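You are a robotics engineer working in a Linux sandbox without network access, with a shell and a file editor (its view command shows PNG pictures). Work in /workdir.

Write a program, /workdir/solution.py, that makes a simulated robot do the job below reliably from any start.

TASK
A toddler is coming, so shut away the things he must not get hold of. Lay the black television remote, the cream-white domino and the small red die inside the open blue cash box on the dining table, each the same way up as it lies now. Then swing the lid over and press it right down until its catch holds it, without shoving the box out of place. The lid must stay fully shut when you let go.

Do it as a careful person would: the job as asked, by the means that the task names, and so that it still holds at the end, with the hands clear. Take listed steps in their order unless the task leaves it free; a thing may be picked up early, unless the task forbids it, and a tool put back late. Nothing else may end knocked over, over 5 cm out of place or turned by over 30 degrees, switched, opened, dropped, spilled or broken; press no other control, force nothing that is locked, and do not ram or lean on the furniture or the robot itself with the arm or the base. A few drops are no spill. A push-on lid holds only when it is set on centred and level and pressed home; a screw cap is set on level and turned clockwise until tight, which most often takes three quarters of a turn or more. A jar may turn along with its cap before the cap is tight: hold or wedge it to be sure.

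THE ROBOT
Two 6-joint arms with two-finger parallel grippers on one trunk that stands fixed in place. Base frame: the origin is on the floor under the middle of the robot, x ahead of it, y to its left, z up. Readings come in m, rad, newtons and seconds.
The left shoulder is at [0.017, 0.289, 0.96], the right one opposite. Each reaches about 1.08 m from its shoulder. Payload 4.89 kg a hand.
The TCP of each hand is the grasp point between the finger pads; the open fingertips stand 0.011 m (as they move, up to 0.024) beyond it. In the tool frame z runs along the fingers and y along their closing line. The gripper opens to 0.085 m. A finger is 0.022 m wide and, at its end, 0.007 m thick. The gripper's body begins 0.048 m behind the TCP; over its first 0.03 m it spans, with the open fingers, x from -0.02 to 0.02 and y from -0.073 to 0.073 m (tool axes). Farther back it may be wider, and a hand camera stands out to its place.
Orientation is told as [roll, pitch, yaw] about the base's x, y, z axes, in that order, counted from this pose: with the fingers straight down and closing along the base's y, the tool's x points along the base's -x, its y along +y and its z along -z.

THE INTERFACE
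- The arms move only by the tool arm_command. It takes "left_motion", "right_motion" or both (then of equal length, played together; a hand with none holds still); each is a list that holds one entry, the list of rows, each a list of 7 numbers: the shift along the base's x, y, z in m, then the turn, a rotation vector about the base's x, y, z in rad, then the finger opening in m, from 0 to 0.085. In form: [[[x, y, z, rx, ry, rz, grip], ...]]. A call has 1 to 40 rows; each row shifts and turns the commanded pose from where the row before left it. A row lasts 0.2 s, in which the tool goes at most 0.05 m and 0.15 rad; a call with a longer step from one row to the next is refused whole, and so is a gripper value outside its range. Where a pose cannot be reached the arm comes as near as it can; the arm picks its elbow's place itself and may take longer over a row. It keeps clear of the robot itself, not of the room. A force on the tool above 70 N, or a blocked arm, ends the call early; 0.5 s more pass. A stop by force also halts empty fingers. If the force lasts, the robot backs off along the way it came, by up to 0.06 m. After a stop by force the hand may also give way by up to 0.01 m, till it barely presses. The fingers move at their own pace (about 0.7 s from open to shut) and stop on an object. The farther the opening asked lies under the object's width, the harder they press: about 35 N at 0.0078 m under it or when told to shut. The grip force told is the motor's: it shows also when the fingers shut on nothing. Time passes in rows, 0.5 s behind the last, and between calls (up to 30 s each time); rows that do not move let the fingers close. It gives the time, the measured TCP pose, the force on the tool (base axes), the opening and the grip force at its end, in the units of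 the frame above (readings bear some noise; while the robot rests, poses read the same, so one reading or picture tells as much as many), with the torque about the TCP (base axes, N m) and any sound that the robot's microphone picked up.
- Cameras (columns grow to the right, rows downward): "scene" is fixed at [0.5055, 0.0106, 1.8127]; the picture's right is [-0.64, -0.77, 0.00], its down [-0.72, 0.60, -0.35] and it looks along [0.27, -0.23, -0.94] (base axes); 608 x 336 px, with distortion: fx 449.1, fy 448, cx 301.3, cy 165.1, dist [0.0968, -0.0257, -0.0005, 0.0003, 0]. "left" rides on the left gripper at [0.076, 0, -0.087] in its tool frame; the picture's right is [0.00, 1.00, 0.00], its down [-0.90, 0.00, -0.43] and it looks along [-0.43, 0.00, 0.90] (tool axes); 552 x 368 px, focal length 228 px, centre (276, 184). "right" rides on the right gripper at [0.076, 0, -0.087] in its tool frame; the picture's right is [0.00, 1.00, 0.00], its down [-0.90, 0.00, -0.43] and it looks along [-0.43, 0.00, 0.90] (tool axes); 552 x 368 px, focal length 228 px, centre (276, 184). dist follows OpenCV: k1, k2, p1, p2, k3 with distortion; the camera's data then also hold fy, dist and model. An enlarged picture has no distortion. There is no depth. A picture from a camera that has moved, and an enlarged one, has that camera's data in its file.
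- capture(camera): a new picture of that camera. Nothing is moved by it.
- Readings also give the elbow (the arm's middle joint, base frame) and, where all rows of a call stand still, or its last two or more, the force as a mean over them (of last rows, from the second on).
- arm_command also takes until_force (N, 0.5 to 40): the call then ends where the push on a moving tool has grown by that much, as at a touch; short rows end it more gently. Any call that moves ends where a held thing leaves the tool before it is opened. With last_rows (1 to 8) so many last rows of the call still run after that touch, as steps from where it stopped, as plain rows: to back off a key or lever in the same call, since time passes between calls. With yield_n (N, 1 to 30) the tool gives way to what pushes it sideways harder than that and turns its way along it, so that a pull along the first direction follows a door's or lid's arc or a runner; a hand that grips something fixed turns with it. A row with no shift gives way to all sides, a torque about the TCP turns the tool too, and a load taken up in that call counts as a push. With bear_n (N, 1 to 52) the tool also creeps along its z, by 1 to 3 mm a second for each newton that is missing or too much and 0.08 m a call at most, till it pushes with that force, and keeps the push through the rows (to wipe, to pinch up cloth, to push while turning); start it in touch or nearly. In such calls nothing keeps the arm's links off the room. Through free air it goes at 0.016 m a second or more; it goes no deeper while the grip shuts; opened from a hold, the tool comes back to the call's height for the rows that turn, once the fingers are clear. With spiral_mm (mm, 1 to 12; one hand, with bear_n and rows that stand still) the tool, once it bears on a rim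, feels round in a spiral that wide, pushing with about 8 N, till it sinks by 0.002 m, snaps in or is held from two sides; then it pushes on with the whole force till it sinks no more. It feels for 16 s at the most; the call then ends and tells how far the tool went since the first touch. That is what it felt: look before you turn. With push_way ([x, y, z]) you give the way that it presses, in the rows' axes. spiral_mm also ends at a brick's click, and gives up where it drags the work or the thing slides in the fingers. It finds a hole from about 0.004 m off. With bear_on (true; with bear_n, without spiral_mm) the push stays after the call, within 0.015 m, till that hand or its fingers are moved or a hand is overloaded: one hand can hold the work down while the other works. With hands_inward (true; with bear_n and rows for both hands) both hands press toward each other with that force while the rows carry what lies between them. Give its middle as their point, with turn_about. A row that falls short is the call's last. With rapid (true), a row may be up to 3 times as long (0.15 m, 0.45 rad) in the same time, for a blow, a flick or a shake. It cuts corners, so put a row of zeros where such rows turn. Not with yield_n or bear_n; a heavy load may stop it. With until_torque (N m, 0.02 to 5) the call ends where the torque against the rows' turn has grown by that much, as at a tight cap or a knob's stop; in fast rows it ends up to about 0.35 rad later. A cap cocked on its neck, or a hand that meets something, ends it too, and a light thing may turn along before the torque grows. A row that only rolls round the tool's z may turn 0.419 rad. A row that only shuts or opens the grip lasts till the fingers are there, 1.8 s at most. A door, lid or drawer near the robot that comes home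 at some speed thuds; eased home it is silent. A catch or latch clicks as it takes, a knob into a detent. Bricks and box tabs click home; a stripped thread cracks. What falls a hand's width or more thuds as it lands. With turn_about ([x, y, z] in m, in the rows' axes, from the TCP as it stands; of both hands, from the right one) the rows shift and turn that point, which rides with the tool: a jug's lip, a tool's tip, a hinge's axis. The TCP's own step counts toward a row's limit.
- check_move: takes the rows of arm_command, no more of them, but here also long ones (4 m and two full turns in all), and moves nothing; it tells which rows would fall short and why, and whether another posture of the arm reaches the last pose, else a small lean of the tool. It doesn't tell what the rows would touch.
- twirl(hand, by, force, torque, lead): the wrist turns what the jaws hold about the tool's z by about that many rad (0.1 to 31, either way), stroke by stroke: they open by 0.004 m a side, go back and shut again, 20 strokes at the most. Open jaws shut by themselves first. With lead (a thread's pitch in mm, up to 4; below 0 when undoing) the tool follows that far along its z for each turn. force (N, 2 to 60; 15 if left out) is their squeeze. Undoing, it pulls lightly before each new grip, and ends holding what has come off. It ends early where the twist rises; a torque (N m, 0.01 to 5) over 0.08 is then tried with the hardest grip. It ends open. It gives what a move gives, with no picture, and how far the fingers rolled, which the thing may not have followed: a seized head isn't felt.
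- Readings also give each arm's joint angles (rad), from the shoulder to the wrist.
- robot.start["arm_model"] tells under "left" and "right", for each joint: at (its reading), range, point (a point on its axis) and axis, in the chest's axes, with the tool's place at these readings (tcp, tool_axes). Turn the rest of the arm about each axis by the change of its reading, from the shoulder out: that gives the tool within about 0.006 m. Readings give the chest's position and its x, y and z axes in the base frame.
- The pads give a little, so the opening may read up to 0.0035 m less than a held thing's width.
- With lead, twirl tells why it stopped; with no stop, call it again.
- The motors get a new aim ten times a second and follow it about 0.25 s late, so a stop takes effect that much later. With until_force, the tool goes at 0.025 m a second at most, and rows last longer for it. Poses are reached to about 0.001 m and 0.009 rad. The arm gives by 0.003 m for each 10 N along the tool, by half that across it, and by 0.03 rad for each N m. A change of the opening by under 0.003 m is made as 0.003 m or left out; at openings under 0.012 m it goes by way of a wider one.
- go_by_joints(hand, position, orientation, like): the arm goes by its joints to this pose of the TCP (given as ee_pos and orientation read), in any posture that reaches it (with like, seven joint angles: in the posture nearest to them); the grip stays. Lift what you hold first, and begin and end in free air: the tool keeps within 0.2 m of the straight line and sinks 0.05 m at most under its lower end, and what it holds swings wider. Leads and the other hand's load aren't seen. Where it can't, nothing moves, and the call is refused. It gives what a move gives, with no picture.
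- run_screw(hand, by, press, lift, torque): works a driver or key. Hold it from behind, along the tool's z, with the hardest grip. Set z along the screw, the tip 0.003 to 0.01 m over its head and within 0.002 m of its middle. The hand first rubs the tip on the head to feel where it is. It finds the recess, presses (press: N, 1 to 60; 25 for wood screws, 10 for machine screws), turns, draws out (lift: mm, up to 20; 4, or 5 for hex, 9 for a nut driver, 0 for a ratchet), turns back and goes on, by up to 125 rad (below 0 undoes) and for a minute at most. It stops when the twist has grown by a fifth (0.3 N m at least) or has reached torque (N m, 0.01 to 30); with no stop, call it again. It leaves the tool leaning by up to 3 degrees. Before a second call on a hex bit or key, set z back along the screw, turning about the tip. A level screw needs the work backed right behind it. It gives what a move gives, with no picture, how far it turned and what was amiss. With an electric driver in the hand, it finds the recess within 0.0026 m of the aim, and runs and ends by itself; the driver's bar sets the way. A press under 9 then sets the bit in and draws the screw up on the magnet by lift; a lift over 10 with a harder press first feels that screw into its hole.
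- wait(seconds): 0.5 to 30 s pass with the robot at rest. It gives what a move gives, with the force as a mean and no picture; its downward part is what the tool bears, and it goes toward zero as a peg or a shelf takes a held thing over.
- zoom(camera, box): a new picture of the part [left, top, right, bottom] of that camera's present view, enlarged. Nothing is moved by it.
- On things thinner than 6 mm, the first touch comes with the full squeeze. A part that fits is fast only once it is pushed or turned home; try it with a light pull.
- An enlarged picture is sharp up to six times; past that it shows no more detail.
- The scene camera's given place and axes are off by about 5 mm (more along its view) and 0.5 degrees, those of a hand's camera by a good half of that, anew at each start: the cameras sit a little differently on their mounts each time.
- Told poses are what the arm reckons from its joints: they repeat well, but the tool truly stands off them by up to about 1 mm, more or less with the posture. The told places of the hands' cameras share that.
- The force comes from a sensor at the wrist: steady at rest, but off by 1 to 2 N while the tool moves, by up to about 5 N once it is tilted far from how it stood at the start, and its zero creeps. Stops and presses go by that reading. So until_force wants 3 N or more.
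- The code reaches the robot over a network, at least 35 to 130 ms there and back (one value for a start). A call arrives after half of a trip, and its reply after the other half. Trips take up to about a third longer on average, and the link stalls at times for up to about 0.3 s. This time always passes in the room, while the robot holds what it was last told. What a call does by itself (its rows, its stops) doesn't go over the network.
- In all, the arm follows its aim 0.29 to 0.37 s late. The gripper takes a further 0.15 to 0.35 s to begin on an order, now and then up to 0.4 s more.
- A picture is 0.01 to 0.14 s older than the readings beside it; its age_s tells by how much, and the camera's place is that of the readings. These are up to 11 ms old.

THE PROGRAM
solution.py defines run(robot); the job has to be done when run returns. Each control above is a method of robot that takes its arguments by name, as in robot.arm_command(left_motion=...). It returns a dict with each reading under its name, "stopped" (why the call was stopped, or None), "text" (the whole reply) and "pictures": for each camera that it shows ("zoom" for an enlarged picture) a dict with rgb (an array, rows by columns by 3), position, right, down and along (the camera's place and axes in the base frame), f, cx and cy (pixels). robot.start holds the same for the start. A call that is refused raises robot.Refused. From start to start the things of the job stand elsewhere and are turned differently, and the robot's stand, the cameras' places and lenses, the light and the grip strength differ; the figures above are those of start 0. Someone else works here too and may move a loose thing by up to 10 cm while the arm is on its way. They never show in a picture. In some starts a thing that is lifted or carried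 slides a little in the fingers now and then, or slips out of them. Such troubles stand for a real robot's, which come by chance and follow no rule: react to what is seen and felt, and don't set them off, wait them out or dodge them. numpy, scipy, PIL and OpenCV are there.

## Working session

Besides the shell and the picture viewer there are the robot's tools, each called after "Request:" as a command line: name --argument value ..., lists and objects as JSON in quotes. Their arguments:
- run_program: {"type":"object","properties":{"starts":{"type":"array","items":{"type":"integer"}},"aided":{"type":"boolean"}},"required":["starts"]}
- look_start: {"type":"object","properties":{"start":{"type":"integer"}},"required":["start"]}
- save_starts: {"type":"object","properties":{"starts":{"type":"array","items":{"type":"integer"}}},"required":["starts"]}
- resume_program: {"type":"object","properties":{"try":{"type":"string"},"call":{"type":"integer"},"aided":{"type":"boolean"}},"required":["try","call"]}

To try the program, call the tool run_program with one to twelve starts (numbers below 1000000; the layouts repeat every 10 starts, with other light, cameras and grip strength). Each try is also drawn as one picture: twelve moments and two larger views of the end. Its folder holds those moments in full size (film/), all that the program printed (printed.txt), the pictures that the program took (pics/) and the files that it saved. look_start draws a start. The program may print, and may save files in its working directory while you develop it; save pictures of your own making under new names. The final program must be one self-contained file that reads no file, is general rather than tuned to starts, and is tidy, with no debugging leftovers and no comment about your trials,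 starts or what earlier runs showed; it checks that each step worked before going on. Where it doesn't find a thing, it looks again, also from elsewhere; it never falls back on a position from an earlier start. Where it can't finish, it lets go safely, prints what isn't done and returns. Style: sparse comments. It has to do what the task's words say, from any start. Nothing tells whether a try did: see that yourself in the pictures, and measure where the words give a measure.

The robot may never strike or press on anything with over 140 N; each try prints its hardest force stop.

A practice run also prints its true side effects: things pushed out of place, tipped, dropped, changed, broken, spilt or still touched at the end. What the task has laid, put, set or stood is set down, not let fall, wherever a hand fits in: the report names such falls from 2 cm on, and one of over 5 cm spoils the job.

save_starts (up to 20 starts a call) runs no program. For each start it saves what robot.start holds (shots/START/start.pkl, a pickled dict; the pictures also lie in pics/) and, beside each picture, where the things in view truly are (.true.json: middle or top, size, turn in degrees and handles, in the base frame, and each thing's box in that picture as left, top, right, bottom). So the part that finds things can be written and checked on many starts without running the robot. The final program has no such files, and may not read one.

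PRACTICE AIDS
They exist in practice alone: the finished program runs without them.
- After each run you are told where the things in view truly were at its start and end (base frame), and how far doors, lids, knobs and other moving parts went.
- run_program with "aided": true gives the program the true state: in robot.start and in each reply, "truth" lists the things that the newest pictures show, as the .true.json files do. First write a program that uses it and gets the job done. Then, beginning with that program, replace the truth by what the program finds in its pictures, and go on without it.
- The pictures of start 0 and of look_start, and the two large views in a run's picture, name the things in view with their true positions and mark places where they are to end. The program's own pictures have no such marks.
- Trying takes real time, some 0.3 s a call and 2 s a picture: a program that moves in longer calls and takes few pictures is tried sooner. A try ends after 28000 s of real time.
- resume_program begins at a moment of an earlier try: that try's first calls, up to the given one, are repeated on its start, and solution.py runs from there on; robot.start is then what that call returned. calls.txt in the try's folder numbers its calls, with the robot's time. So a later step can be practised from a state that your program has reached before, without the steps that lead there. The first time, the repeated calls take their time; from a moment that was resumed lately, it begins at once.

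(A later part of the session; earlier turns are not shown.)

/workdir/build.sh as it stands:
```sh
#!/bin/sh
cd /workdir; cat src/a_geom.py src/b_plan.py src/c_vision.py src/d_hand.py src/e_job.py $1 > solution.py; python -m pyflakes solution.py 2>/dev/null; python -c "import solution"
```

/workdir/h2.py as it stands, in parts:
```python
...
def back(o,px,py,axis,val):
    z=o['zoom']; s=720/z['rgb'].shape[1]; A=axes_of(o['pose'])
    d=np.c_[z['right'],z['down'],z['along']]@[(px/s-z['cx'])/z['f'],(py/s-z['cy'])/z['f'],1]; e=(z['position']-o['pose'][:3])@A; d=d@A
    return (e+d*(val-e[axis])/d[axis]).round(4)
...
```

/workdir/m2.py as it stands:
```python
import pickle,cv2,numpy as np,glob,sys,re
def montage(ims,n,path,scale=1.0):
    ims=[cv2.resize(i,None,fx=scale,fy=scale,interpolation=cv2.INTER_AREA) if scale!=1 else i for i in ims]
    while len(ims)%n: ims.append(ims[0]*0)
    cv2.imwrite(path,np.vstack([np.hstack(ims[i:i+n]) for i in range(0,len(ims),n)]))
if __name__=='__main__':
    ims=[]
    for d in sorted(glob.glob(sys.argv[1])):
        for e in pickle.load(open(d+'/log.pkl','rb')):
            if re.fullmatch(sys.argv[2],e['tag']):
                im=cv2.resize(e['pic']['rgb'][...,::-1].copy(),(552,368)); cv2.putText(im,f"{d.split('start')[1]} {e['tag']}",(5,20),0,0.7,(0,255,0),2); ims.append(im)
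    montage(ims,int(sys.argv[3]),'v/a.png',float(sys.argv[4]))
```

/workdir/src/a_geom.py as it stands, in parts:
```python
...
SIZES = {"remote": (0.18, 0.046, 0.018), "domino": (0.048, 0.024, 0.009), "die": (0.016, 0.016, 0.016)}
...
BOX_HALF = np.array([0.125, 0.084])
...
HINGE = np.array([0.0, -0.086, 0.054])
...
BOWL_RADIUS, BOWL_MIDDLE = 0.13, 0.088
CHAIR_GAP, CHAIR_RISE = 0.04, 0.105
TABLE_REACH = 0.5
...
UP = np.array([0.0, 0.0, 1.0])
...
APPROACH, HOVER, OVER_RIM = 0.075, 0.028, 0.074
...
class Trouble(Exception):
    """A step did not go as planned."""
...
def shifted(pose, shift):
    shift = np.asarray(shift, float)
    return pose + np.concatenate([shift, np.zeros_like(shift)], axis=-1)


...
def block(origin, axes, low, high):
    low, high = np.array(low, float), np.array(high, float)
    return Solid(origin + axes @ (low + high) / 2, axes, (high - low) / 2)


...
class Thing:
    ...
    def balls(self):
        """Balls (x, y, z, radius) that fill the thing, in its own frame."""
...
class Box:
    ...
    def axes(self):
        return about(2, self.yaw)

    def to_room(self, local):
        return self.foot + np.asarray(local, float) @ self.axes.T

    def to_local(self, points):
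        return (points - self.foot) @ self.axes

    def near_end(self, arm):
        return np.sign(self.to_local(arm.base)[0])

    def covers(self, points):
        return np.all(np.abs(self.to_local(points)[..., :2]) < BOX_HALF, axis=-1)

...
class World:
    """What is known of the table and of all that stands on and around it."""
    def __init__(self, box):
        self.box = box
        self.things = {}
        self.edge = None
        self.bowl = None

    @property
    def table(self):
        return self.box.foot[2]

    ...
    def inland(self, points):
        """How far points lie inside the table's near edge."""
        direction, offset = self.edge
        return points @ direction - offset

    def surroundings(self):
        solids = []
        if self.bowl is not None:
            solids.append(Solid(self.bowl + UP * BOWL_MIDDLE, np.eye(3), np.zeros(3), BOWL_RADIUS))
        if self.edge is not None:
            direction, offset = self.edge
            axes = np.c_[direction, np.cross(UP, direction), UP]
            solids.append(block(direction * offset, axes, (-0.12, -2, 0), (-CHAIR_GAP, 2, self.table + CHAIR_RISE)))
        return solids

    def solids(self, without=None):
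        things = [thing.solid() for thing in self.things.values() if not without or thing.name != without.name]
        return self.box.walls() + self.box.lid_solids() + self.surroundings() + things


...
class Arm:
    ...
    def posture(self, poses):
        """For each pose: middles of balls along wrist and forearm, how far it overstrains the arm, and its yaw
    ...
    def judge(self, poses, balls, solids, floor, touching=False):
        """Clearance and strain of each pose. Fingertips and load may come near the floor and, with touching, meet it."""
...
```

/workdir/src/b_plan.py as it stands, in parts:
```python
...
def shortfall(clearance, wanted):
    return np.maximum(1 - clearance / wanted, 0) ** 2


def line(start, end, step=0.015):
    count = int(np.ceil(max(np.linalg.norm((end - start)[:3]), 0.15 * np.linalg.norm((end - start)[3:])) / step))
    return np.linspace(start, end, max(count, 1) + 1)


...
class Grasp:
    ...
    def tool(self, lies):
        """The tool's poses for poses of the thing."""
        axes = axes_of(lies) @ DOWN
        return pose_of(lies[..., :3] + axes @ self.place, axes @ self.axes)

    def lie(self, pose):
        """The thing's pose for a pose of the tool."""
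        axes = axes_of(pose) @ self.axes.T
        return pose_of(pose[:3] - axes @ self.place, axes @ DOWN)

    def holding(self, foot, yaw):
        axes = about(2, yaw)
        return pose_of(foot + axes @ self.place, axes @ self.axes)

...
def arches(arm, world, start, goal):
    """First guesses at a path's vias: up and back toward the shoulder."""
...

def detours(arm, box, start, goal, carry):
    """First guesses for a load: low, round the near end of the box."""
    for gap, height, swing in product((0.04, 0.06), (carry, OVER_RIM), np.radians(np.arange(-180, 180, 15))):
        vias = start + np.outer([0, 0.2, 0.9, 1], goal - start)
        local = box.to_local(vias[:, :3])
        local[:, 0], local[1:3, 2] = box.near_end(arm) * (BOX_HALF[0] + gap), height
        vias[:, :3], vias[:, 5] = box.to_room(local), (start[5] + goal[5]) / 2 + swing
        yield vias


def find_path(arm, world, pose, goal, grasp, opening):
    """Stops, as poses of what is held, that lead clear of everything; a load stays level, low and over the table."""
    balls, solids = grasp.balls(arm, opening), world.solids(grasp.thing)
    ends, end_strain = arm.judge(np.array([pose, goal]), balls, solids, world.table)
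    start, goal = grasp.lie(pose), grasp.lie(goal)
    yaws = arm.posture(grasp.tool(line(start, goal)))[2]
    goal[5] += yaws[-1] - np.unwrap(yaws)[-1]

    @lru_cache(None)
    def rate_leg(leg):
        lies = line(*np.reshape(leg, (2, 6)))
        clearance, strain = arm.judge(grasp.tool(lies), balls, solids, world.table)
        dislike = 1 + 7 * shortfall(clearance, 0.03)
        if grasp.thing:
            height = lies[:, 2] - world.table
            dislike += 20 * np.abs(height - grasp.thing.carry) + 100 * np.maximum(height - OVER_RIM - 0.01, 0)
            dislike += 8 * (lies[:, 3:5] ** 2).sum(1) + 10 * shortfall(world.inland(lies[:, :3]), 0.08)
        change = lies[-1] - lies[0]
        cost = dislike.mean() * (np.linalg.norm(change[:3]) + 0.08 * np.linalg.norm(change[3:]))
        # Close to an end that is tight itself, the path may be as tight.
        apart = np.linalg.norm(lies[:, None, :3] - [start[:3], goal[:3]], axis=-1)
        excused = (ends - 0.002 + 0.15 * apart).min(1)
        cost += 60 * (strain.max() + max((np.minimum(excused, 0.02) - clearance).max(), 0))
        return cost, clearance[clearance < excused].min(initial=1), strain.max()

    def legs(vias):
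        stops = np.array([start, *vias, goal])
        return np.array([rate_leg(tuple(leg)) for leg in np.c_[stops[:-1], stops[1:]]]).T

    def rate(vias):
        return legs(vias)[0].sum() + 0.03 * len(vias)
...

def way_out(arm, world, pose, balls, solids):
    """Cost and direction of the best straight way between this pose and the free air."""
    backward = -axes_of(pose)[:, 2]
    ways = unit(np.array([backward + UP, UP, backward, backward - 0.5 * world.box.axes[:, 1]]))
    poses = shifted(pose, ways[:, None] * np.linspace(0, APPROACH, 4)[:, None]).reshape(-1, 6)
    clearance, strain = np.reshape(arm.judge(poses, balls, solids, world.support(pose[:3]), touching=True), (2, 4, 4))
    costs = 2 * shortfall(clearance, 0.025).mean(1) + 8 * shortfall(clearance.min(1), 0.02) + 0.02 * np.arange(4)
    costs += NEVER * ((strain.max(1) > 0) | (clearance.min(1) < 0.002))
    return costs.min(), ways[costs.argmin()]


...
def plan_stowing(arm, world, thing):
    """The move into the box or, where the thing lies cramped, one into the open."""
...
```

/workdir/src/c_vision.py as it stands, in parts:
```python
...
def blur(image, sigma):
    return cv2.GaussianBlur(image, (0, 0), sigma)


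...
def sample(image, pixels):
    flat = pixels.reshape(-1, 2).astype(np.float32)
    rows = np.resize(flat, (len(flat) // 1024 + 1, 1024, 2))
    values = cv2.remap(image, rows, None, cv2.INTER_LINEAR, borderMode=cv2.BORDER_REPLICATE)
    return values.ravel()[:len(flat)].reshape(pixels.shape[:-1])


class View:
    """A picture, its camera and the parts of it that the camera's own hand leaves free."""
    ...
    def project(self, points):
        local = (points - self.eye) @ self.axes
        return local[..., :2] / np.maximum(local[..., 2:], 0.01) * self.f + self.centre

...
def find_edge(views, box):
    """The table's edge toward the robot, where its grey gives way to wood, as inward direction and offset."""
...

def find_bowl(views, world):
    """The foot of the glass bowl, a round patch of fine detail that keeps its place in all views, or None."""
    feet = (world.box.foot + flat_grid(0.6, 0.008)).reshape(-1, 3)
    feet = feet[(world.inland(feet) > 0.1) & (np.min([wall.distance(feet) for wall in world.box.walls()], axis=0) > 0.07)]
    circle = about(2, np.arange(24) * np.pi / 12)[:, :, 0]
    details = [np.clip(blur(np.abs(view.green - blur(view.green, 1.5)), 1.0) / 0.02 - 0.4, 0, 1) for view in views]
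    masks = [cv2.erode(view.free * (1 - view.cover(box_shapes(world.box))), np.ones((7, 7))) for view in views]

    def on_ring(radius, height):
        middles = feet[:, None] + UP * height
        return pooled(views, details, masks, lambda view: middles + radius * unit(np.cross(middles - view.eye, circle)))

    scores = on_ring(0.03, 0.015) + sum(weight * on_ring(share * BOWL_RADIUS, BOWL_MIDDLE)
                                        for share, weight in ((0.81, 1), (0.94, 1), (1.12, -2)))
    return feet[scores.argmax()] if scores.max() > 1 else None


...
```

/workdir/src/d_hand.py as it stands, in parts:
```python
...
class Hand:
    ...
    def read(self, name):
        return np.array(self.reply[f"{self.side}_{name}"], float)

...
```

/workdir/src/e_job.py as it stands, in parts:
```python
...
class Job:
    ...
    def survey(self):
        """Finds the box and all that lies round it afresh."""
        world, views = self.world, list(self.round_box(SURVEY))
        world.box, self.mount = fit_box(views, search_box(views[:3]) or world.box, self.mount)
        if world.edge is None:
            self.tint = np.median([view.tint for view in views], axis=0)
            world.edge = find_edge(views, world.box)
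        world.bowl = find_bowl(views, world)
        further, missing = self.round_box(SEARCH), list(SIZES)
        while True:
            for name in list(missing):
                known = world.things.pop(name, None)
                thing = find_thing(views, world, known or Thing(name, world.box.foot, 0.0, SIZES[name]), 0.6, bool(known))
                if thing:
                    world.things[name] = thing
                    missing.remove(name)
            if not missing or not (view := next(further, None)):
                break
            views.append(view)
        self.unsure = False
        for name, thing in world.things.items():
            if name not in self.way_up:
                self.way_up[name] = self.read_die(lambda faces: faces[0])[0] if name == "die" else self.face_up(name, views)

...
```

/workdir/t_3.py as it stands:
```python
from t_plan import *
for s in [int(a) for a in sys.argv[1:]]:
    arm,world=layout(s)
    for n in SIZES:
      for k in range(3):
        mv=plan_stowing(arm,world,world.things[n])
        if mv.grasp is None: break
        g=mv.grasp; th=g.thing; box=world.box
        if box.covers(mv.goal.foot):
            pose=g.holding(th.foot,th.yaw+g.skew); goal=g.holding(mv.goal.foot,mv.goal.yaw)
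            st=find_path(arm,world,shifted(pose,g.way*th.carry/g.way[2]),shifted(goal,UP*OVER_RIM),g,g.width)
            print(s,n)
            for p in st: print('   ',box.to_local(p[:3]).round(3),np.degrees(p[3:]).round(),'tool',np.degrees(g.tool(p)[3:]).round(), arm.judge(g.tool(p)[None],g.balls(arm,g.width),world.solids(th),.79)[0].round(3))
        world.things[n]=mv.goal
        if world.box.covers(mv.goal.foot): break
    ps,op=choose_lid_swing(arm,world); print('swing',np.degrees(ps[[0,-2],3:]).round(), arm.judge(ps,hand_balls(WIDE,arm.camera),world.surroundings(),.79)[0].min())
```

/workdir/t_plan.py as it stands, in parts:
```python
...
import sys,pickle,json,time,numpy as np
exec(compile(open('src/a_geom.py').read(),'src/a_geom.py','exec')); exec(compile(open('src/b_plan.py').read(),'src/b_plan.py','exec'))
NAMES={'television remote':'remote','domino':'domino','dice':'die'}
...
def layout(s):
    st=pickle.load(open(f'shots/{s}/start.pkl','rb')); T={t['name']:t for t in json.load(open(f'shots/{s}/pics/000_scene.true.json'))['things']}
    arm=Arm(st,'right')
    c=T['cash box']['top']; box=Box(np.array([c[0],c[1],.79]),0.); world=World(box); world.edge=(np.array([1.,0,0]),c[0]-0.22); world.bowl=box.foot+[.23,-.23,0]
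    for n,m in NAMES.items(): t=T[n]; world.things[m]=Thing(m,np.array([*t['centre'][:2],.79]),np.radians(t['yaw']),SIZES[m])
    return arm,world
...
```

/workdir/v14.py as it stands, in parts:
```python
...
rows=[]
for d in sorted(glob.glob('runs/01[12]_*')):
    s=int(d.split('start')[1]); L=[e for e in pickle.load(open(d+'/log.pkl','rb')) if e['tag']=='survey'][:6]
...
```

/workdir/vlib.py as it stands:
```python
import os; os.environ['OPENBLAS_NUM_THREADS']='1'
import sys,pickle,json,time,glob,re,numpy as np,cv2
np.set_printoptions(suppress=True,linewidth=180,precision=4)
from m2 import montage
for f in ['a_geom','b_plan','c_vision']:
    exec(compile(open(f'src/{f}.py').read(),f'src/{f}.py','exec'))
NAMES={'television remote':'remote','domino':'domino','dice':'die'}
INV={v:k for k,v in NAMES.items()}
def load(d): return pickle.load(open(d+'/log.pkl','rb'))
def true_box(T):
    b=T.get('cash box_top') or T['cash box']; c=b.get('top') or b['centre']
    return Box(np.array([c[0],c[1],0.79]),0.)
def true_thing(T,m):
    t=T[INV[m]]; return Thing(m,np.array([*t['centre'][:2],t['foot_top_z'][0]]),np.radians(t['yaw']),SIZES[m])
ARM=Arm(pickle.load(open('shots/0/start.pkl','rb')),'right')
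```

View /workdir/v/a.png

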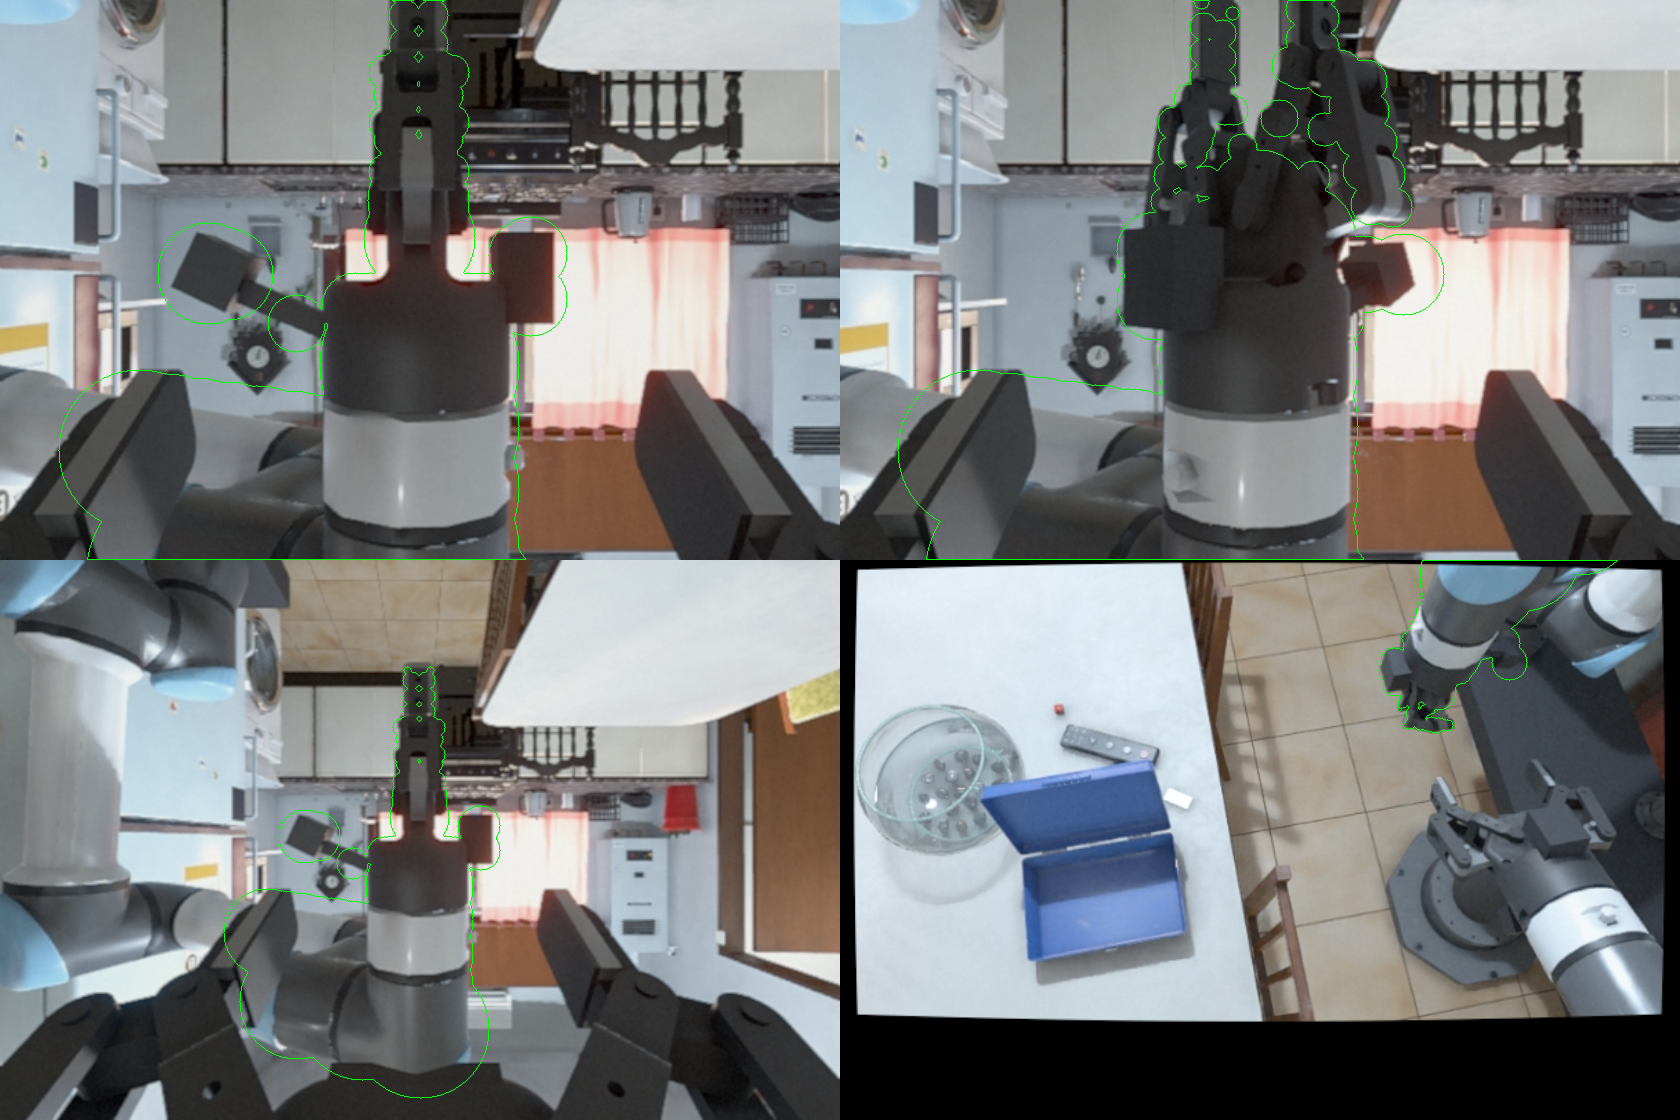

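```bash
cd /workdir && sed -i "s#for d in sorted(glob.glob('runs/01\[12\]_\*')):#for d in sorted(os.path.dirname(p) for p in glob.glob('runs/01[12]_*/log.pkl')):#" v14.py && python v14.py
```

```text
(no output)
```

View /workdir/v/a.png

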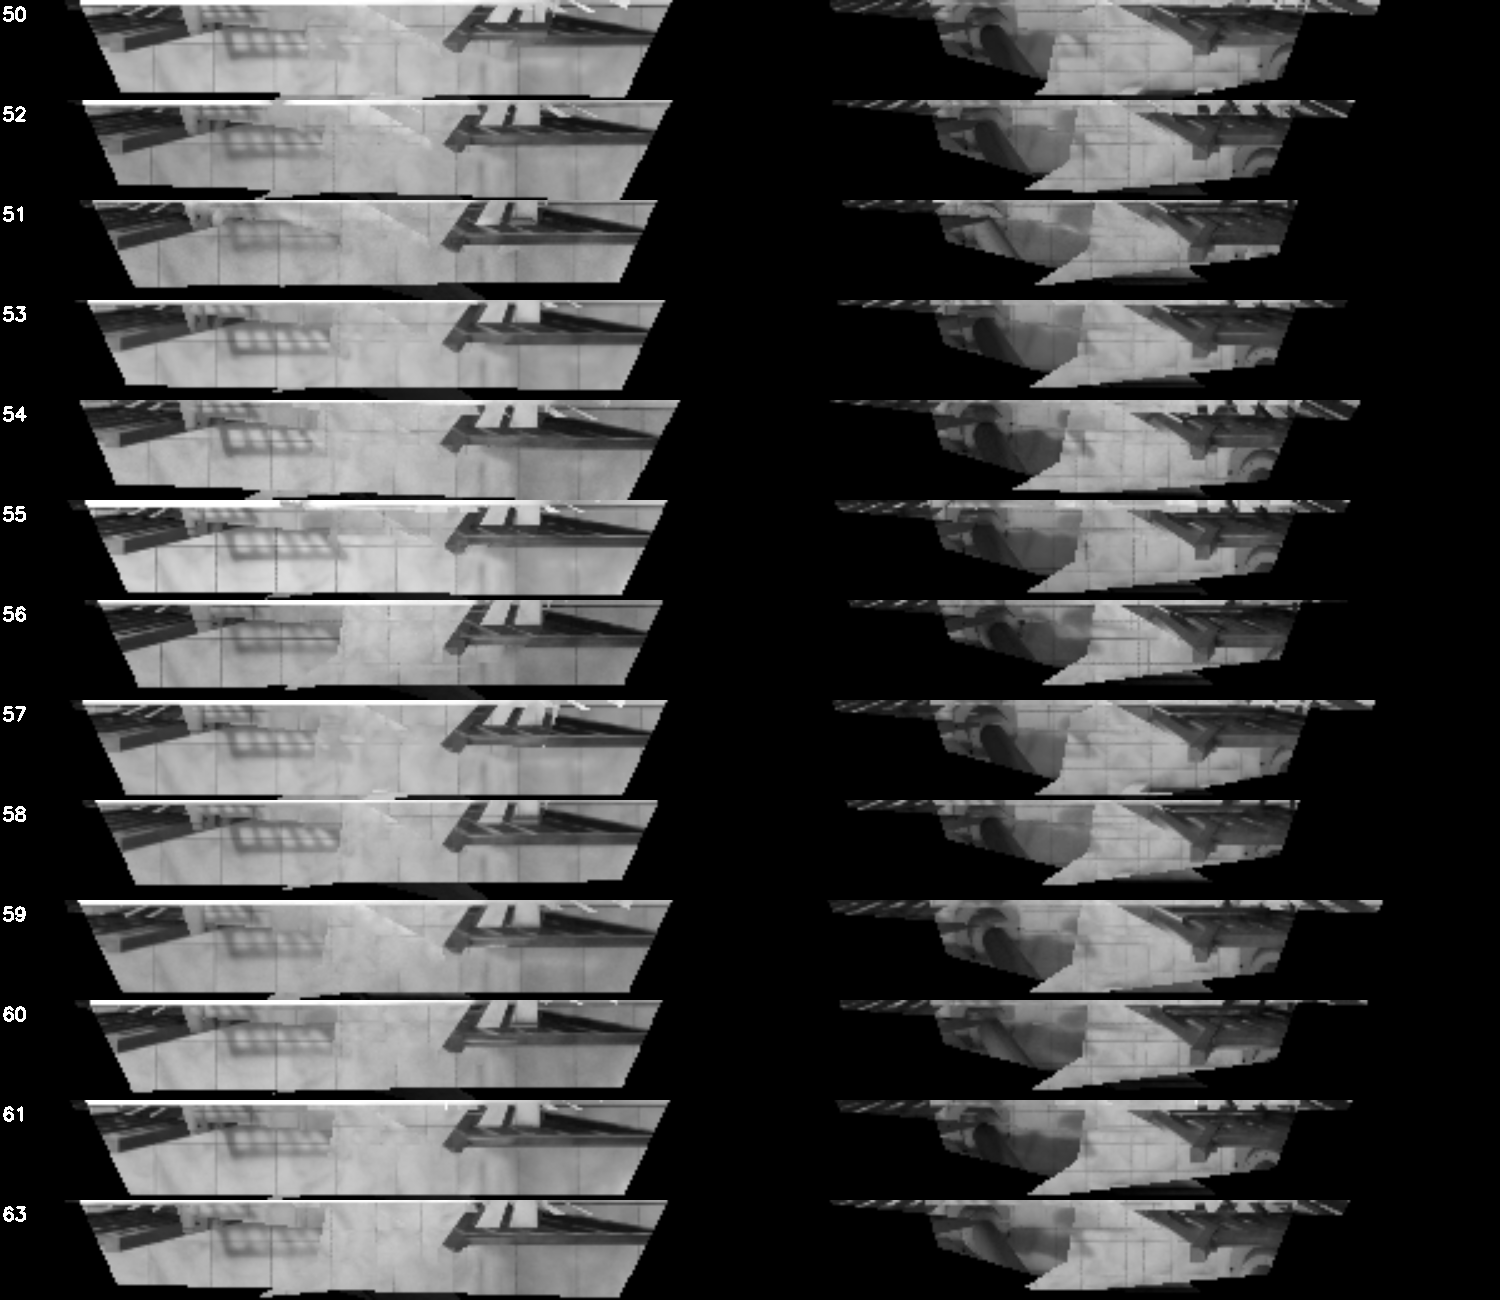

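```bash
cd /workdir && cat > v14.py <<'E'
from vlib import *
for d in sorted(os.path.dirname(p) for p in glob.glob('runs/01[12]_*/log.pkl')):
    s=int(d.split('start')[1]); L=[e for e in pickle.load(open(d+'/log.pkl','rb')) if e['tag']=='survey'][:6]
    ev=re.search(r'survey -> \[(.*?)\] (\S+)',open(d+'/events.txt').read()); box=Box(np.array(ev.group(1).split(),float),float(ev.group(2)))
    views=[View(e['pic'],ARM,e['width']) for e in L]; edge=find_edge(views,box); dirn,off=edge
    side=np.cross(UP,dirn); o=box.foot+dirn*(off-box.foot@dirn)
    ys=np.arange(-0.6,0.3,0.02)
    P=o+ys[None,:,None]*side+np.arange(-0.04,-0.121,-0.005)[:,None,None]*dirn+UP*0.085
    li=np.max([sample(blur(v.rgb[...,1],1.5)*v.free/np.percentile(v.rgb[...,1],75),v.project(P)) for v in views],axis=0).min(0)
    print(s,' '.join('%2d'%(100*x) for x in li))
print('  ',' '.join('%2d'%abs(round(100*x)) for x in ys))
E
python v14.py
```

```text
50  0  0  0  0 17 15 17 19 21 19 39 43 34 33 35 40 41 52 50 49 62 63 61 65 68 70 67 69 63 63 60 31 26 21 23 22 23 23 22 13 14  9 10  9  9
52  0  0  0  0 11 15 13 17 14 15 40 25 21 26 34 38 42 43 42 50 53 60 65 64 64 63 66 67 68 65 63 27 24 20 32 21 22 22 18 12 11  9  9  8  9
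51  0  0  0  0  0 17 17 17 19 19 18 38 45 44 43 46 50 47 53 53 56 56 60 63 64 65 63 65 63 60 58 26 23 21 26 21 20 21 19 12 10 10 10  8  9
53  0  0  0  0  0 19 23 21 22 24 28 33 24 32 42 42 44 44 45 52 53 48 65 68 68 65 65 70 65 65 65 29 25 21 29 22 22 24 18 13 10 10 10  8  9
54  0  0  0  0 24 18 18 18 19 17 55 25 37 39 42 44 44 52 52 50 54 66 67 68 66 65 69 68 62 65 60 28 24 22 29 20 21 27 18 11 10  8  8  8  8
55  0  0  0  0  0 17 15 16 20 18 49 37 27 17 27 46 47 49 52 50 52 52 55 58 60 63 69 67 58 55 62 31 24 20 25 21 23 23 16 15 10 11  9  9 10
56  0  0  0  0  0  0 16 17 18 19 18 47 19 34 39 40 44 42 41 45 46 49 63 67 67 65 62 61 65 62 59 27 25 20 32 22 21 23 21 11 10  8  6  7  7
57  0  0  0  0 15 16 18 19 18 20 22 42 33 29 36 42 42 46 50 51 57 61 61 66 67 68 67 67 63 61 57 29 25 20 30 23 20 23 21 19 10 11  7  8  8
58  0  0  0  0  0  0 21 21 23 22 21 38 33 39 39 41 44 45 44 45 53 53 56 64 67 68 66 66 67 66 63 28 25 24 30 24 21 27 21 15 12 12 11  9  9
59  0  0  0  0 15 14 19 19 18 17 21 47 36 23 43 41 43 51 53 55 53 63 64 68 67 65 65 66 66 66 63 28 25 23 32 24 21 25 22 11 11 10  9  8 10
60  0  0  0  0  0 16 18 18 17 17 21 39 31 32 42 40 42 43 45 41 45 45 62 68 66 66 65 69 65 62 60 29 22 24 27 21 22 27 17 11 10 11  7  8  8
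61  0  0  0  0  0 16 17 17 19 17 19 25 20 22 36 38 46 52 50 54 54 47 69 66 69 68 65 70 65 64 64 28 24 23 32 22 21 24 22 11  9  9  7  8  8
63  0  0  0  0 19 16 19 19 19 20 45 36 37 34 39 43 44 48 51 50 51 65 70 70 69 65 67 67 68 65 62 28 24 28 28 21 27 30 15 14 10 11 12 10  8
   60 58 56 54 52 50 48 46 44 42 40 38 36 34 32 30 28 26 24 22 20 18 16 14 12 10  8  6  4  2  0  2  4  6  8 10 12 14 16 18 20 22 24 26 28
```

```bash
cd /workdir && python - <<'E'
def sub(path, pairs):
    s=open(path).read()
    for a,b in pairs:
        assert s.count(a)==1,(path,a,s.count(a))
        s=s.replace(a,b)
    open(path,'w').write(s)
sub('src/a_geom.py',[
('''        self.edge = None
''','''        self.edge = None
        self.chair_gap = (0.0, 0.0)
'''),
('''            solids.append(block(direction * offset, axes, (-0.12, -2, 0), (-CHAIR_GAP, 2, self.table + CHAIR_RISE)))
''','''            solids += [block(direction * offset, axes, (-CHAIR_FAR, low, 0), (-CHAIR_NEAR, high, self.table + CHAIR_RISE))
                       for low, high in ((-2, self.chair_gap[0]), (self.chair_gap[1], 2))]
'''),
("CHAIR_GAP, CHAIR_RISE = 0.04, 0.105","CHAIR_NEAR, CHAIR_FAR, CHAIR_RISE = 0.04, 0.12, 0.105"),
])
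sub('src/c_vision.py',[
('''def find_bowl(views, world):''','''def find_chair_gap(views, world):
    """The stretch of the table's edge beside the lid where the light floor shows instead of a dark chair back."""
    direction, offset = world.edge
    along = np.cross(UP, direction)
    stations = world.box.to_room(HINGE) @ along + np.arange(-40, 41) * 0.01
    points = (stations[:, None, None] * along + (offset - np.linspace(CHAIR_NEAR, CHAIR_FAR, 17))[:, None] * direction
              + UP * (world.table + CHAIR_RISE - 0.02))
    light = [sample(blur(view.rgb[..., 1], 1.5) * view.free, view.project(points)) / np.percentile(view.rgb[..., 1], 75)
             for view in views]
    taken = np.r_[0, np.flatnonzero(np.max(light, axis=0).min(1) < 0.37), 80]
    low, high = stations[taken[taken <= 40].max()] + 0.015, stations[taken[taken >= 40].min()] - 0.015
    return low, max(low, high)


def find_bowl(views, world):'''),
])
sub('src/e_job.py',[
('''            world.edge = find_edge(views, world.box)
''','''            world.edge = find_edge(views, world.box)
            world.chair_gap = find_chair_gap(views, world)
''')])
s=open('t_plan.py').read().replace("world.bowl=box.foot","world.chair_gap=(c[1]-0.27,c[1]-0.005); world.bowl=box.foot"); open('t_plan.py','w').write(s)
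E
cat > v14.py <<'E'
from vlib import *
for d in sorted(os.path.dirname(p) for p in glob.glob('runs/01[12]_*/log.pkl')):
    s=int(d.split('start')[1]); L=[e for e in pickle.load(open(d+'/log.pkl','rb')) if e['tag']=='survey'][:6]
    ev=re.search(r'survey -> \[(.*?)\] (\S+)',open(d+'/events.txt').read()); box=Box(np.array(ev.group(1).split(),float),float(ev.group(2)))
    views=[View(e['pic'],ARM,e['width']) for e in L]; w=World(box); w.edge=find_edge(views,box)
    print(s,np.array(find_chair_gap(views,w))-box.foot@np.cross(UP,w.edge[0]), w.inland(box.foot).round(3))
E
python v14.py; (python t_3.py 4 > a.txt 2>&1 & python t_3.py 6 > b.txt 2>&1; wait); cat a.txt b.txt
```

```text
50 [-0.301 -0.001] 0.222
52 [-0.301 -0.001] 0.218
51 [-0.351 -0.001] 0.218
53 [-0.321 -0.001] 0.222
54 [-0.351 -0.001] 0.218
55 [-0.301 -0.001] 0.218
56 [-0.331 -0.001] 0.218
57 [-0.311 -0.001] 0.218
58 [-0.341 -0.001] 0.218
59 [-0.311 -0.001] 0.218
60 [-0.321 -0.001] 0.214
61 [-0.311 -0.001] 0.218
63 [-0.331 -0.001] 0.218
4 remote
    [-0.031 -0.276  0.028] [  0.   0. 153.] tool [-14. -27. -27.] [0.022]
    [-0.162 -0.268  0.076] [  3.  -1. 141.] tool [-16. -24. -40.] [0.023]
    [-0.18  -0.192  0.072] [  2. -10. 105.] tool [-27. -17. -77.] [0.023]
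    [-0.181 -0.003  0.088] [ 2. -2. 97.] tool [-28.  -6. -84.] [0.025]
    [-0.156  0.024  0.088] [  1.   2. 112.] tool [-27. -10. -67.] [0.031]
    [-0.011 -0.005  0.078] [  0.   0. 180.] tool [ -0. -30.  -0.] [0.03]
4 domino
    [-0.091 -0.301  0.015] [ -0.   0. 135.] tool [ 7. -7. 45.] [0.028]
    [-0.18  -0.13   0.064] [  4. -11.  61.] tool [ -1. -19. -29.] [0.032]
    [-0.168 -0.089  0.079] [-1. -3. 51.] tool [ -7. -11. -39.] [0.024]
    [-0.055  0.044  0.078] [0. 0. 8.] tool [-10.  -1. -82.] [0.034]
4 die
    [ 0.054 -0.376  0.015] [  -0.   -0. -179.] tool [ 40.   1. -89.] [0.028]
    [-0.174 -0.355  0.021] [  5. -17. -56.] tool [-17.  16.  32.] [0.037]
    [-0.17  -0.334  0.038] [  9. -20. -39.] tool [-21.   6.  48.] [0.042]
    [-0.168 -0.128  0.04 ] [ 14. -13.  44.] tool [-17. -38. 127.] [0.03]
    [-0.156 -0.057  0.077] [ 2. -5. 35.] tool [-31. -28. 123.] [0.033]
    [-0.061 -0.055  0.078] [0. 0. 6.] tool [-40.  -4.  96.] [0.026]
swing [[  0. -20.   0.]
 [-38. -22.   7.]] 0.0427649480113195
6 remote
    [-0.053 -0.415  0.028] [  0.   0. 176.] tool [ -2. -30.  -4.] [0.045]
    [-0.126 -0.311  0.042] [  1.  -6. 269.] tool [31. -6. 91.] [0.029]
    [-0.177 -0.2    0.07 ] [ -2. -12. 267.] tool [ 28. -12.  90.] [0.026]
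    [-0.184 -0.024  0.079] [  2.  -7. 243.] tool [ 30. -21.  65.] [0.029]
    [-0.15   0.01   0.084] [  1.  -6. 247.] tool [ 29. -17.  69.] [0.032]
    [-0.011 -0.005  0.078] [  0.   0. 180.] tool [ -0. -30.  -0.] [0.034]
6 domino
    [-0.136 -0.324  0.015] [  0.  -0. -86.] tool [-1. 10.  4.] [0.028]
    [-0.189 -0.162  0.032] [ -2. -19. -66.] tool [ -6. -10.  24.] [0.029]
    [-0.159 -0.025  0.08 ] [ -6. -18. -63.] tool [-10.  -9.  26.] [0.037]
    [-0.051  0.043  0.078] [0. 0. 6.] tool [-10.  -1.  96.] [0.035]
6 die
    [-0.045 -0.179  0.015] [  -0.    0. -112.] tool [  42.  -17. -112.] [0.026]
    [-0.183 -0.137  0.024] [  4. -37. -54.] tool [ 39.  -5. -41.] [0.035]
    [-0.193 -0.06   0.071] [ -1. -50.   1.] tool [-2. -5.  0.] [0.042]
    [-0.052 -0.055  0.078] [ 0.  0. 95.] tool [-45.  -4.  95.] [0.025]
swing [[  0. -20.   0.]
 [-38. -22.   7.]] 0.05536021370712682
```

```bash
cd /workdir && cat > mk_cases.py <<'E'
from t_plan import *
import copy
cases=[]
for s in (0,1,3,4,6,7):
    arm,world=layout(s)
    for n in SIZES:
      for k in range(3):
        mv=plan_stowing(arm,world,world.things[n])
        if mv.grasp is None: break
        g=mv.grasp; th=g.thing; box=world.box
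        if box.covers(mv.goal.foot):
            cases.append((s,n,arm,copy.deepcopy(world),shifted(g.holding(th.foot,th.yaw+g.skew),g.way*th.carry/g.way[2]),shifted(g.holding(mv.goal.foot,mv.goal.yaw),UP*OVER_RIM),g))
        world.things[n]=mv.goal
        if world.box.covers(mv.goal.foot): break
pickle.dump(cases,open('cases.pkl','wb'))
E
python mk_cases.py; cat > t_4.py <<'E'
from t_plan import *
cases=pickle.load(open('cases.pkl','rb'))[int(sys.argv[1])::2]; R=[]
for s,n,arm,world,a,b,g in cases:
    t=time.time()
    try: st=find_path(arm,world,a,b,g,g.width)
    except Trouble: print(s,n,'NO PATH'); continue
    t=time.time()-t
    ls=np.concatenate([line(a,b,0.004) for a,b in zip(st,st[1:])]); cl,sr=arm.judge(g.tool(ls),g.balls(arm,g.width),world.solids(g.thing),world.table)
    d=np.linalg.norm(np.diff(ls[:,:3],axis=0),axis=1); ls=ls[1:]; h=ls[:,2]-.79; inl=world.inland(ls[:,:3]); out=~world.box.covers(ls[:,:3])
    risk=(out*np.exp(-inl/(0.012+0.45*h)))@d*100
    print(s,'%6s n%d c%.3f s%.3f len %.2f zmax %.3f zmean %.3f inl %.3f lean %2.0f risk %.1f t %.1f'%(n,len(st),cl.min(),sr.max(),d.sum(),h.max(),h@d/d.sum(),inl.min(),np.degrees(np.hypot(*ls[:,3:5].T).max()),risk,t),flush=True); R.append(risk)
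print('mean risk',np.mean(R))
E
(python t_4.py 0 > a.txt 2>&1 & python t_4.py 1 > b.txt 2>&1; wait); cat a.txt b.txt | sort -k2,2 -s
```

```text
0    die n6 c0.020 s0.000 len 0.47 zmax 0.080 zmean 0.065 inl 0.053 lean 14 risk 8.4 t 3.4
3    die n4 c0.020 s0.000 len 0.50 zmax 0.078 zmean 0.037 inl 0.043 lean 10 risk 3.9 t 3.4
6    die n4 c0.020 s0.000 len 0.39 zmax 0.078 zmean 0.047 inl 0.024 lean 47 risk 7.3 t 3.1
1    die n4 c0.020 s0.000 len 0.32 zmax 0.078 zmean 0.053 inl 0.012 lean 51 risk 8.5 t 3.3
4    die n6 c0.020 s0.000 len 0.61 zmax 0.078 zmean 0.050 inl 0.035 lean 27 risk 9.5 t 3.5
7    die n5 c0.020 s0.000 len 0.47 zmax 0.080 zmean 0.051 inl 0.054 lean  6 risk 5.2 t 3.6
1 domino n4 c0.020 s0.000 len 0.47 zmax 0.082 zmean 0.055 inl 0.036 lean  9 risk 5.9 t 3.2
4 domino n4 c0.020 s0.000 len 0.42 zmax 0.078 zmean 0.060 inl 0.044 lean 10 risk 5.4 t 3.2
7 domino n4 c0.020 s0.000 len 0.49 zmax 0.078 zmean 0.053 inl 0.040 lean 21 risk 7.0 t 3.3
0 domino n4 c0.021 s0.000 len 0.61 zmax 0.079 zmean 0.056 inl 0.040 lean 19 risk 5.9 t 3.4
3 domino n4 c0.020 s0.000 len 0.36 zmax 0.078 zmean 0.055 inl 0.037 lean 23 risk 5.6 t 3.2
6 domino n4 c0.021 s0.000 len 0.44 zmax 0.081 zmean 0.054 inl 0.043 lean 20 risk 6.3 t 3.2
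0 remote n6 c0.019 s0.000 len 0.50 zmax 0.081 zmean 0.062 inl 0.021 lean 13 risk 10.4 t 3.4
3 remote n5 c0.017 s0.000 len 0.60 zmax 0.090 zmean 0.060 inl 0.018 lean 10 risk 13.7 t 3.5
6 remote n6 c0.021 s0.000 len 0.60 zmax 0.084 zmean 0.058 inl 0.035 lean 20 risk 8.2 t 3.6
1 remote n5 c0.020 s0.000 len 0.67 zmax 0.088 zmean 0.070 inl 0.024 lean  4 risk 16.8 t 3.6
4 remote n6 c0.020 s0.000 len 0.59 zmax 0.083 zmean 0.065 inl 0.035 lean  9 risk 12.8 t 3.7
7 remote n4 c0.021 s0.000 len 0.37 zmax 0.085 zmean 0.071 inl 0.021 lean  7 risk 7.4 t 3.3
mean risk 7.801599141938689
mean risk 8.673799519785634
```

```bash
cd /workdir && cp src/b_plan.py /tmp/b0.py && python - <<'E'
exec(open('/dev/null').read())
s=open('src/b_plan.py').read()
a=s.index("def detours"); b=s.index("def way_out")
new='''def detours(arm, box, start, goal, carry):
    """First guesses for a load: low, round the near end of the box."""
    side = box.near_end(arm)
    for gap, lean, swing in product((0.045, 0.065), (0.0, 0.3), np.radians(np.arange(-180, 180, 15))):
        vias = start + np.outer([0, 0.2, 0.8, 1], goal - start)
        local = box.to_local(vias[:, :3])
        local[:, 0], local[1:3, 2] = side * (BOX_HALF[0] + gap), carry
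        vias[:, :3], vias[:, 3:5] = box.to_room(local), side * lean * box.axes[:2, 1]
        vias[:, 5] = (start[5] + goal[5]) / 2 + swing
        yield vias


def find_path(arm, world, pose, goal, grasp, opening):
    """Stops, as poses of what is held, that lead clear of everything; a load stays level, low and over the table."""
    balls, solids = grasp.balls(arm, opening), world.solids(grasp.thing)
    ends, end_strain = arm.judge(np.array([pose, goal]), balls, solids, world.table)
    start, goal = grasp.lie(pose), grasp.lie(goal)
    yaws = arm.posture(grasp.tool(line(start, goal)))[2]
    goal[5] += yaws[-1] - np.unwrap(yaws)[-1]

    @lru_cache(None)
    def rate_leg(leg):
        lies = line(*np.reshape(leg, (2, 6)))
        clearance, strain = arm.judge(grasp.tool(lies), balls, solids, world.table)
        dislike = 1 + 7 * shortfall(clearance, 0.03)
        if grasp.thing:
            height, inland = np.maximum(lies[:, 2] - world.table, 0), np.maximum(world.inland(lies[:, :3]), -0.01)
            dislike += 20 * np.abs(height - grasp.thing.carry) + 100 * np.maximum(height - OVER_RIM - 0.01, 0)
            dislike += 5 * (lies[:, 3:5] ** 2).sum(1) + 20 * np.exp(-inland / (0.012 + 0.4 * height))
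        change = lies[-1] - lies[0]
        cost = dislike.mean() * (np.linalg.norm(change[:3]) + 0.08 * np.linalg.norm(change[3:]))
        # Close to an end that is tight itself, the path may be as tight.
        apart = np.linalg.norm(lies[:, None, :3] - [start[:3], goal[:3]], axis=-1)
        excused = (ends - 0.002 + 0.15 * apart).min(1)
        cost += 60 * (strain.max() + max((np.minimum(excused, 0.02) - clearance).max(), 0))
        return cost, clearance[clearance < excused].min(initial=1), strain.max()

    def legs(vias):
        stops = np.array([start, *vias, goal])
        return np.array([rate_leg(tuple(leg)) for leg in np.c_[stops[:-1], stops[1:]]]).T

    def rate(vias):
        return legs(vias)[0].sum() + 0.03 * len(vias)

    def rank(vias, wanted=0.01):
        _, clearance, strain = legs(vias)
        return clearance.min() < wanted or strain.max() > end_strain.max() + 0.004, rate(vias)

    def improve(vias, tries, key):
        for _ in range(tries if len(vias) else 0):
            first = random.integers(len(vias))
            other = vias.copy()
            other[first:first + random.choice([1, 1, 2, 3])] += (
                spread * random.normal(size=6) * (random.random(6) < 0.4) * random.uniform(0.05, 1.2))
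            vias = min(vias, other, key=key)
        return vias

    vias, random, spread = np.zeros((0, 6)), np.random.default_rng(), np.array([0.03, 0.03, 0.025, 0.12, 0.12, 0.4])
    if rank(vias, 0.025)[0]:
        seeds, tries = sorted(arches(arm, world, start, goal), key=rate)[:4], 130
        if grasp.thing:
            seeds[2:], tries = sorted(detours(arm, world.box, start, goal, grasp.thing.carry), key=rate)[:6], TRIES
        vias = improve(min((improve(seed, tries, rate) for seed in seeds), key=rank), 4 * tries, rank)
        for _ in range(len(vias)):
            vias = min([vias, *(np.delete(vias, k, axis=0) for k in range(len(vias)))], key=rank)
    if rank(vias)[0]:
        raise Trouble("no free path")
    return np.array([start, *vias, goal])


'''
open('src/b_plan.py','w').write(s[:a]+new.replace('TRIES','500')+s[b:])
E
(python t_4.py 0 > a.txt 2>&1 & python t_4.py 1 > b.txt 2>&1; wait); cat a.txt b.txt | sort -k2,2 -s
```

```text
0    die n6 c0.020 s0.000 len 0.47 zmax 0.078 zmean 0.034 inl 0.050 lean 17 risk 3.0 t 10.9
3    die n6 c0.020 s0.000 len 0.50 zmax 0.078 zmean 0.030 inl 0.048 lean 24 risk 2.6 t 12.3
6    die n6 c0.020 s0.000 len 0.46 zmax 0.078 zmean 0.035 inl 0.048 lean 33 risk 2.9 t 10.9
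1    die n6 c0.020 s0.000 len 0.36 zmax 0.078 zmean 0.039 inl 0.035 lean 40 risk 3.3 t 10.8
4    die n6 c0.020 s0.000 len 0.58 zmax 0.078 zmean 0.031 inl 0.044 lean 16 risk 3.3 t 11.8
7    die n6 c0.019 s0.000 len 0.50 zmax 0.079 zmean 0.033 inl 0.041 lean 14 risk 2.7 t 11.5
1 domino n4 c0.020 s0.000 len 0.47 zmax 0.078 zmean 0.046 inl 0.040 lean 10 risk 4.1 t 10.9
4 domino n6 c0.020 s0.000 len 0.43 zmax 0.085 zmean 0.046 inl 0.045 lean 11 risk 3.4 t 11.5
7 domino n4 c0.019 s0.000 len 0.48 zmax 0.079 zmean 0.048 inl 0.043 lean 28 risk 4.8 t 10.7
0 domino n6 c0.020 s0.000 len 0.72 zmax 0.078 zmean 0.032 inl 0.042 lean 10 risk 3.5 t 11.2
3 domino n6 c0.020 s0.000 len 0.44 zmax 0.078 zmean 0.037 inl 0.038 lean 23 risk 3.2 t 10.7
6 domino n6 c0.019 s0.000 len 0.46 zmax 0.078 zmean 0.042 inl 0.041 lean 22 risk 3.9 t 10.7
0 remote n6 c0.020 s0.000 len 0.48 zmax 0.081 zmean 0.050 inl 0.030 lean 17 risk 5.9 t 11.1
3 remote n5 c0.020 s0.000 len 0.56 zmax 0.083 zmean 0.047 inl 0.036 lean 21 risk 5.7 t 11.7
6 remote n6 c0.018 s0.000 len 0.64 zmax 0.078 zmean 0.043 inl 0.031 lean 25 risk 6.0 t 12.7
1 remote n6 c0.011 s0.000 len 0.66 zmax 0.078 zmean 0.043 inl 0.039 lean  7 risk 7.5 t 11.8
4 remote n6 c0.014 s0.000 len 0.54 zmax 0.084 zmean 0.055 inl 0.054 lean 25 risk 6.1 t 11.9
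7 remote n6 c0.020 s0.000 len 0.38 zmax 0.084 zmean 0.053 inl 0.039 lean 19 risk 4.7 t 10.8
mean risk 4.264034000460244
mean risk 4.242609328575061
```

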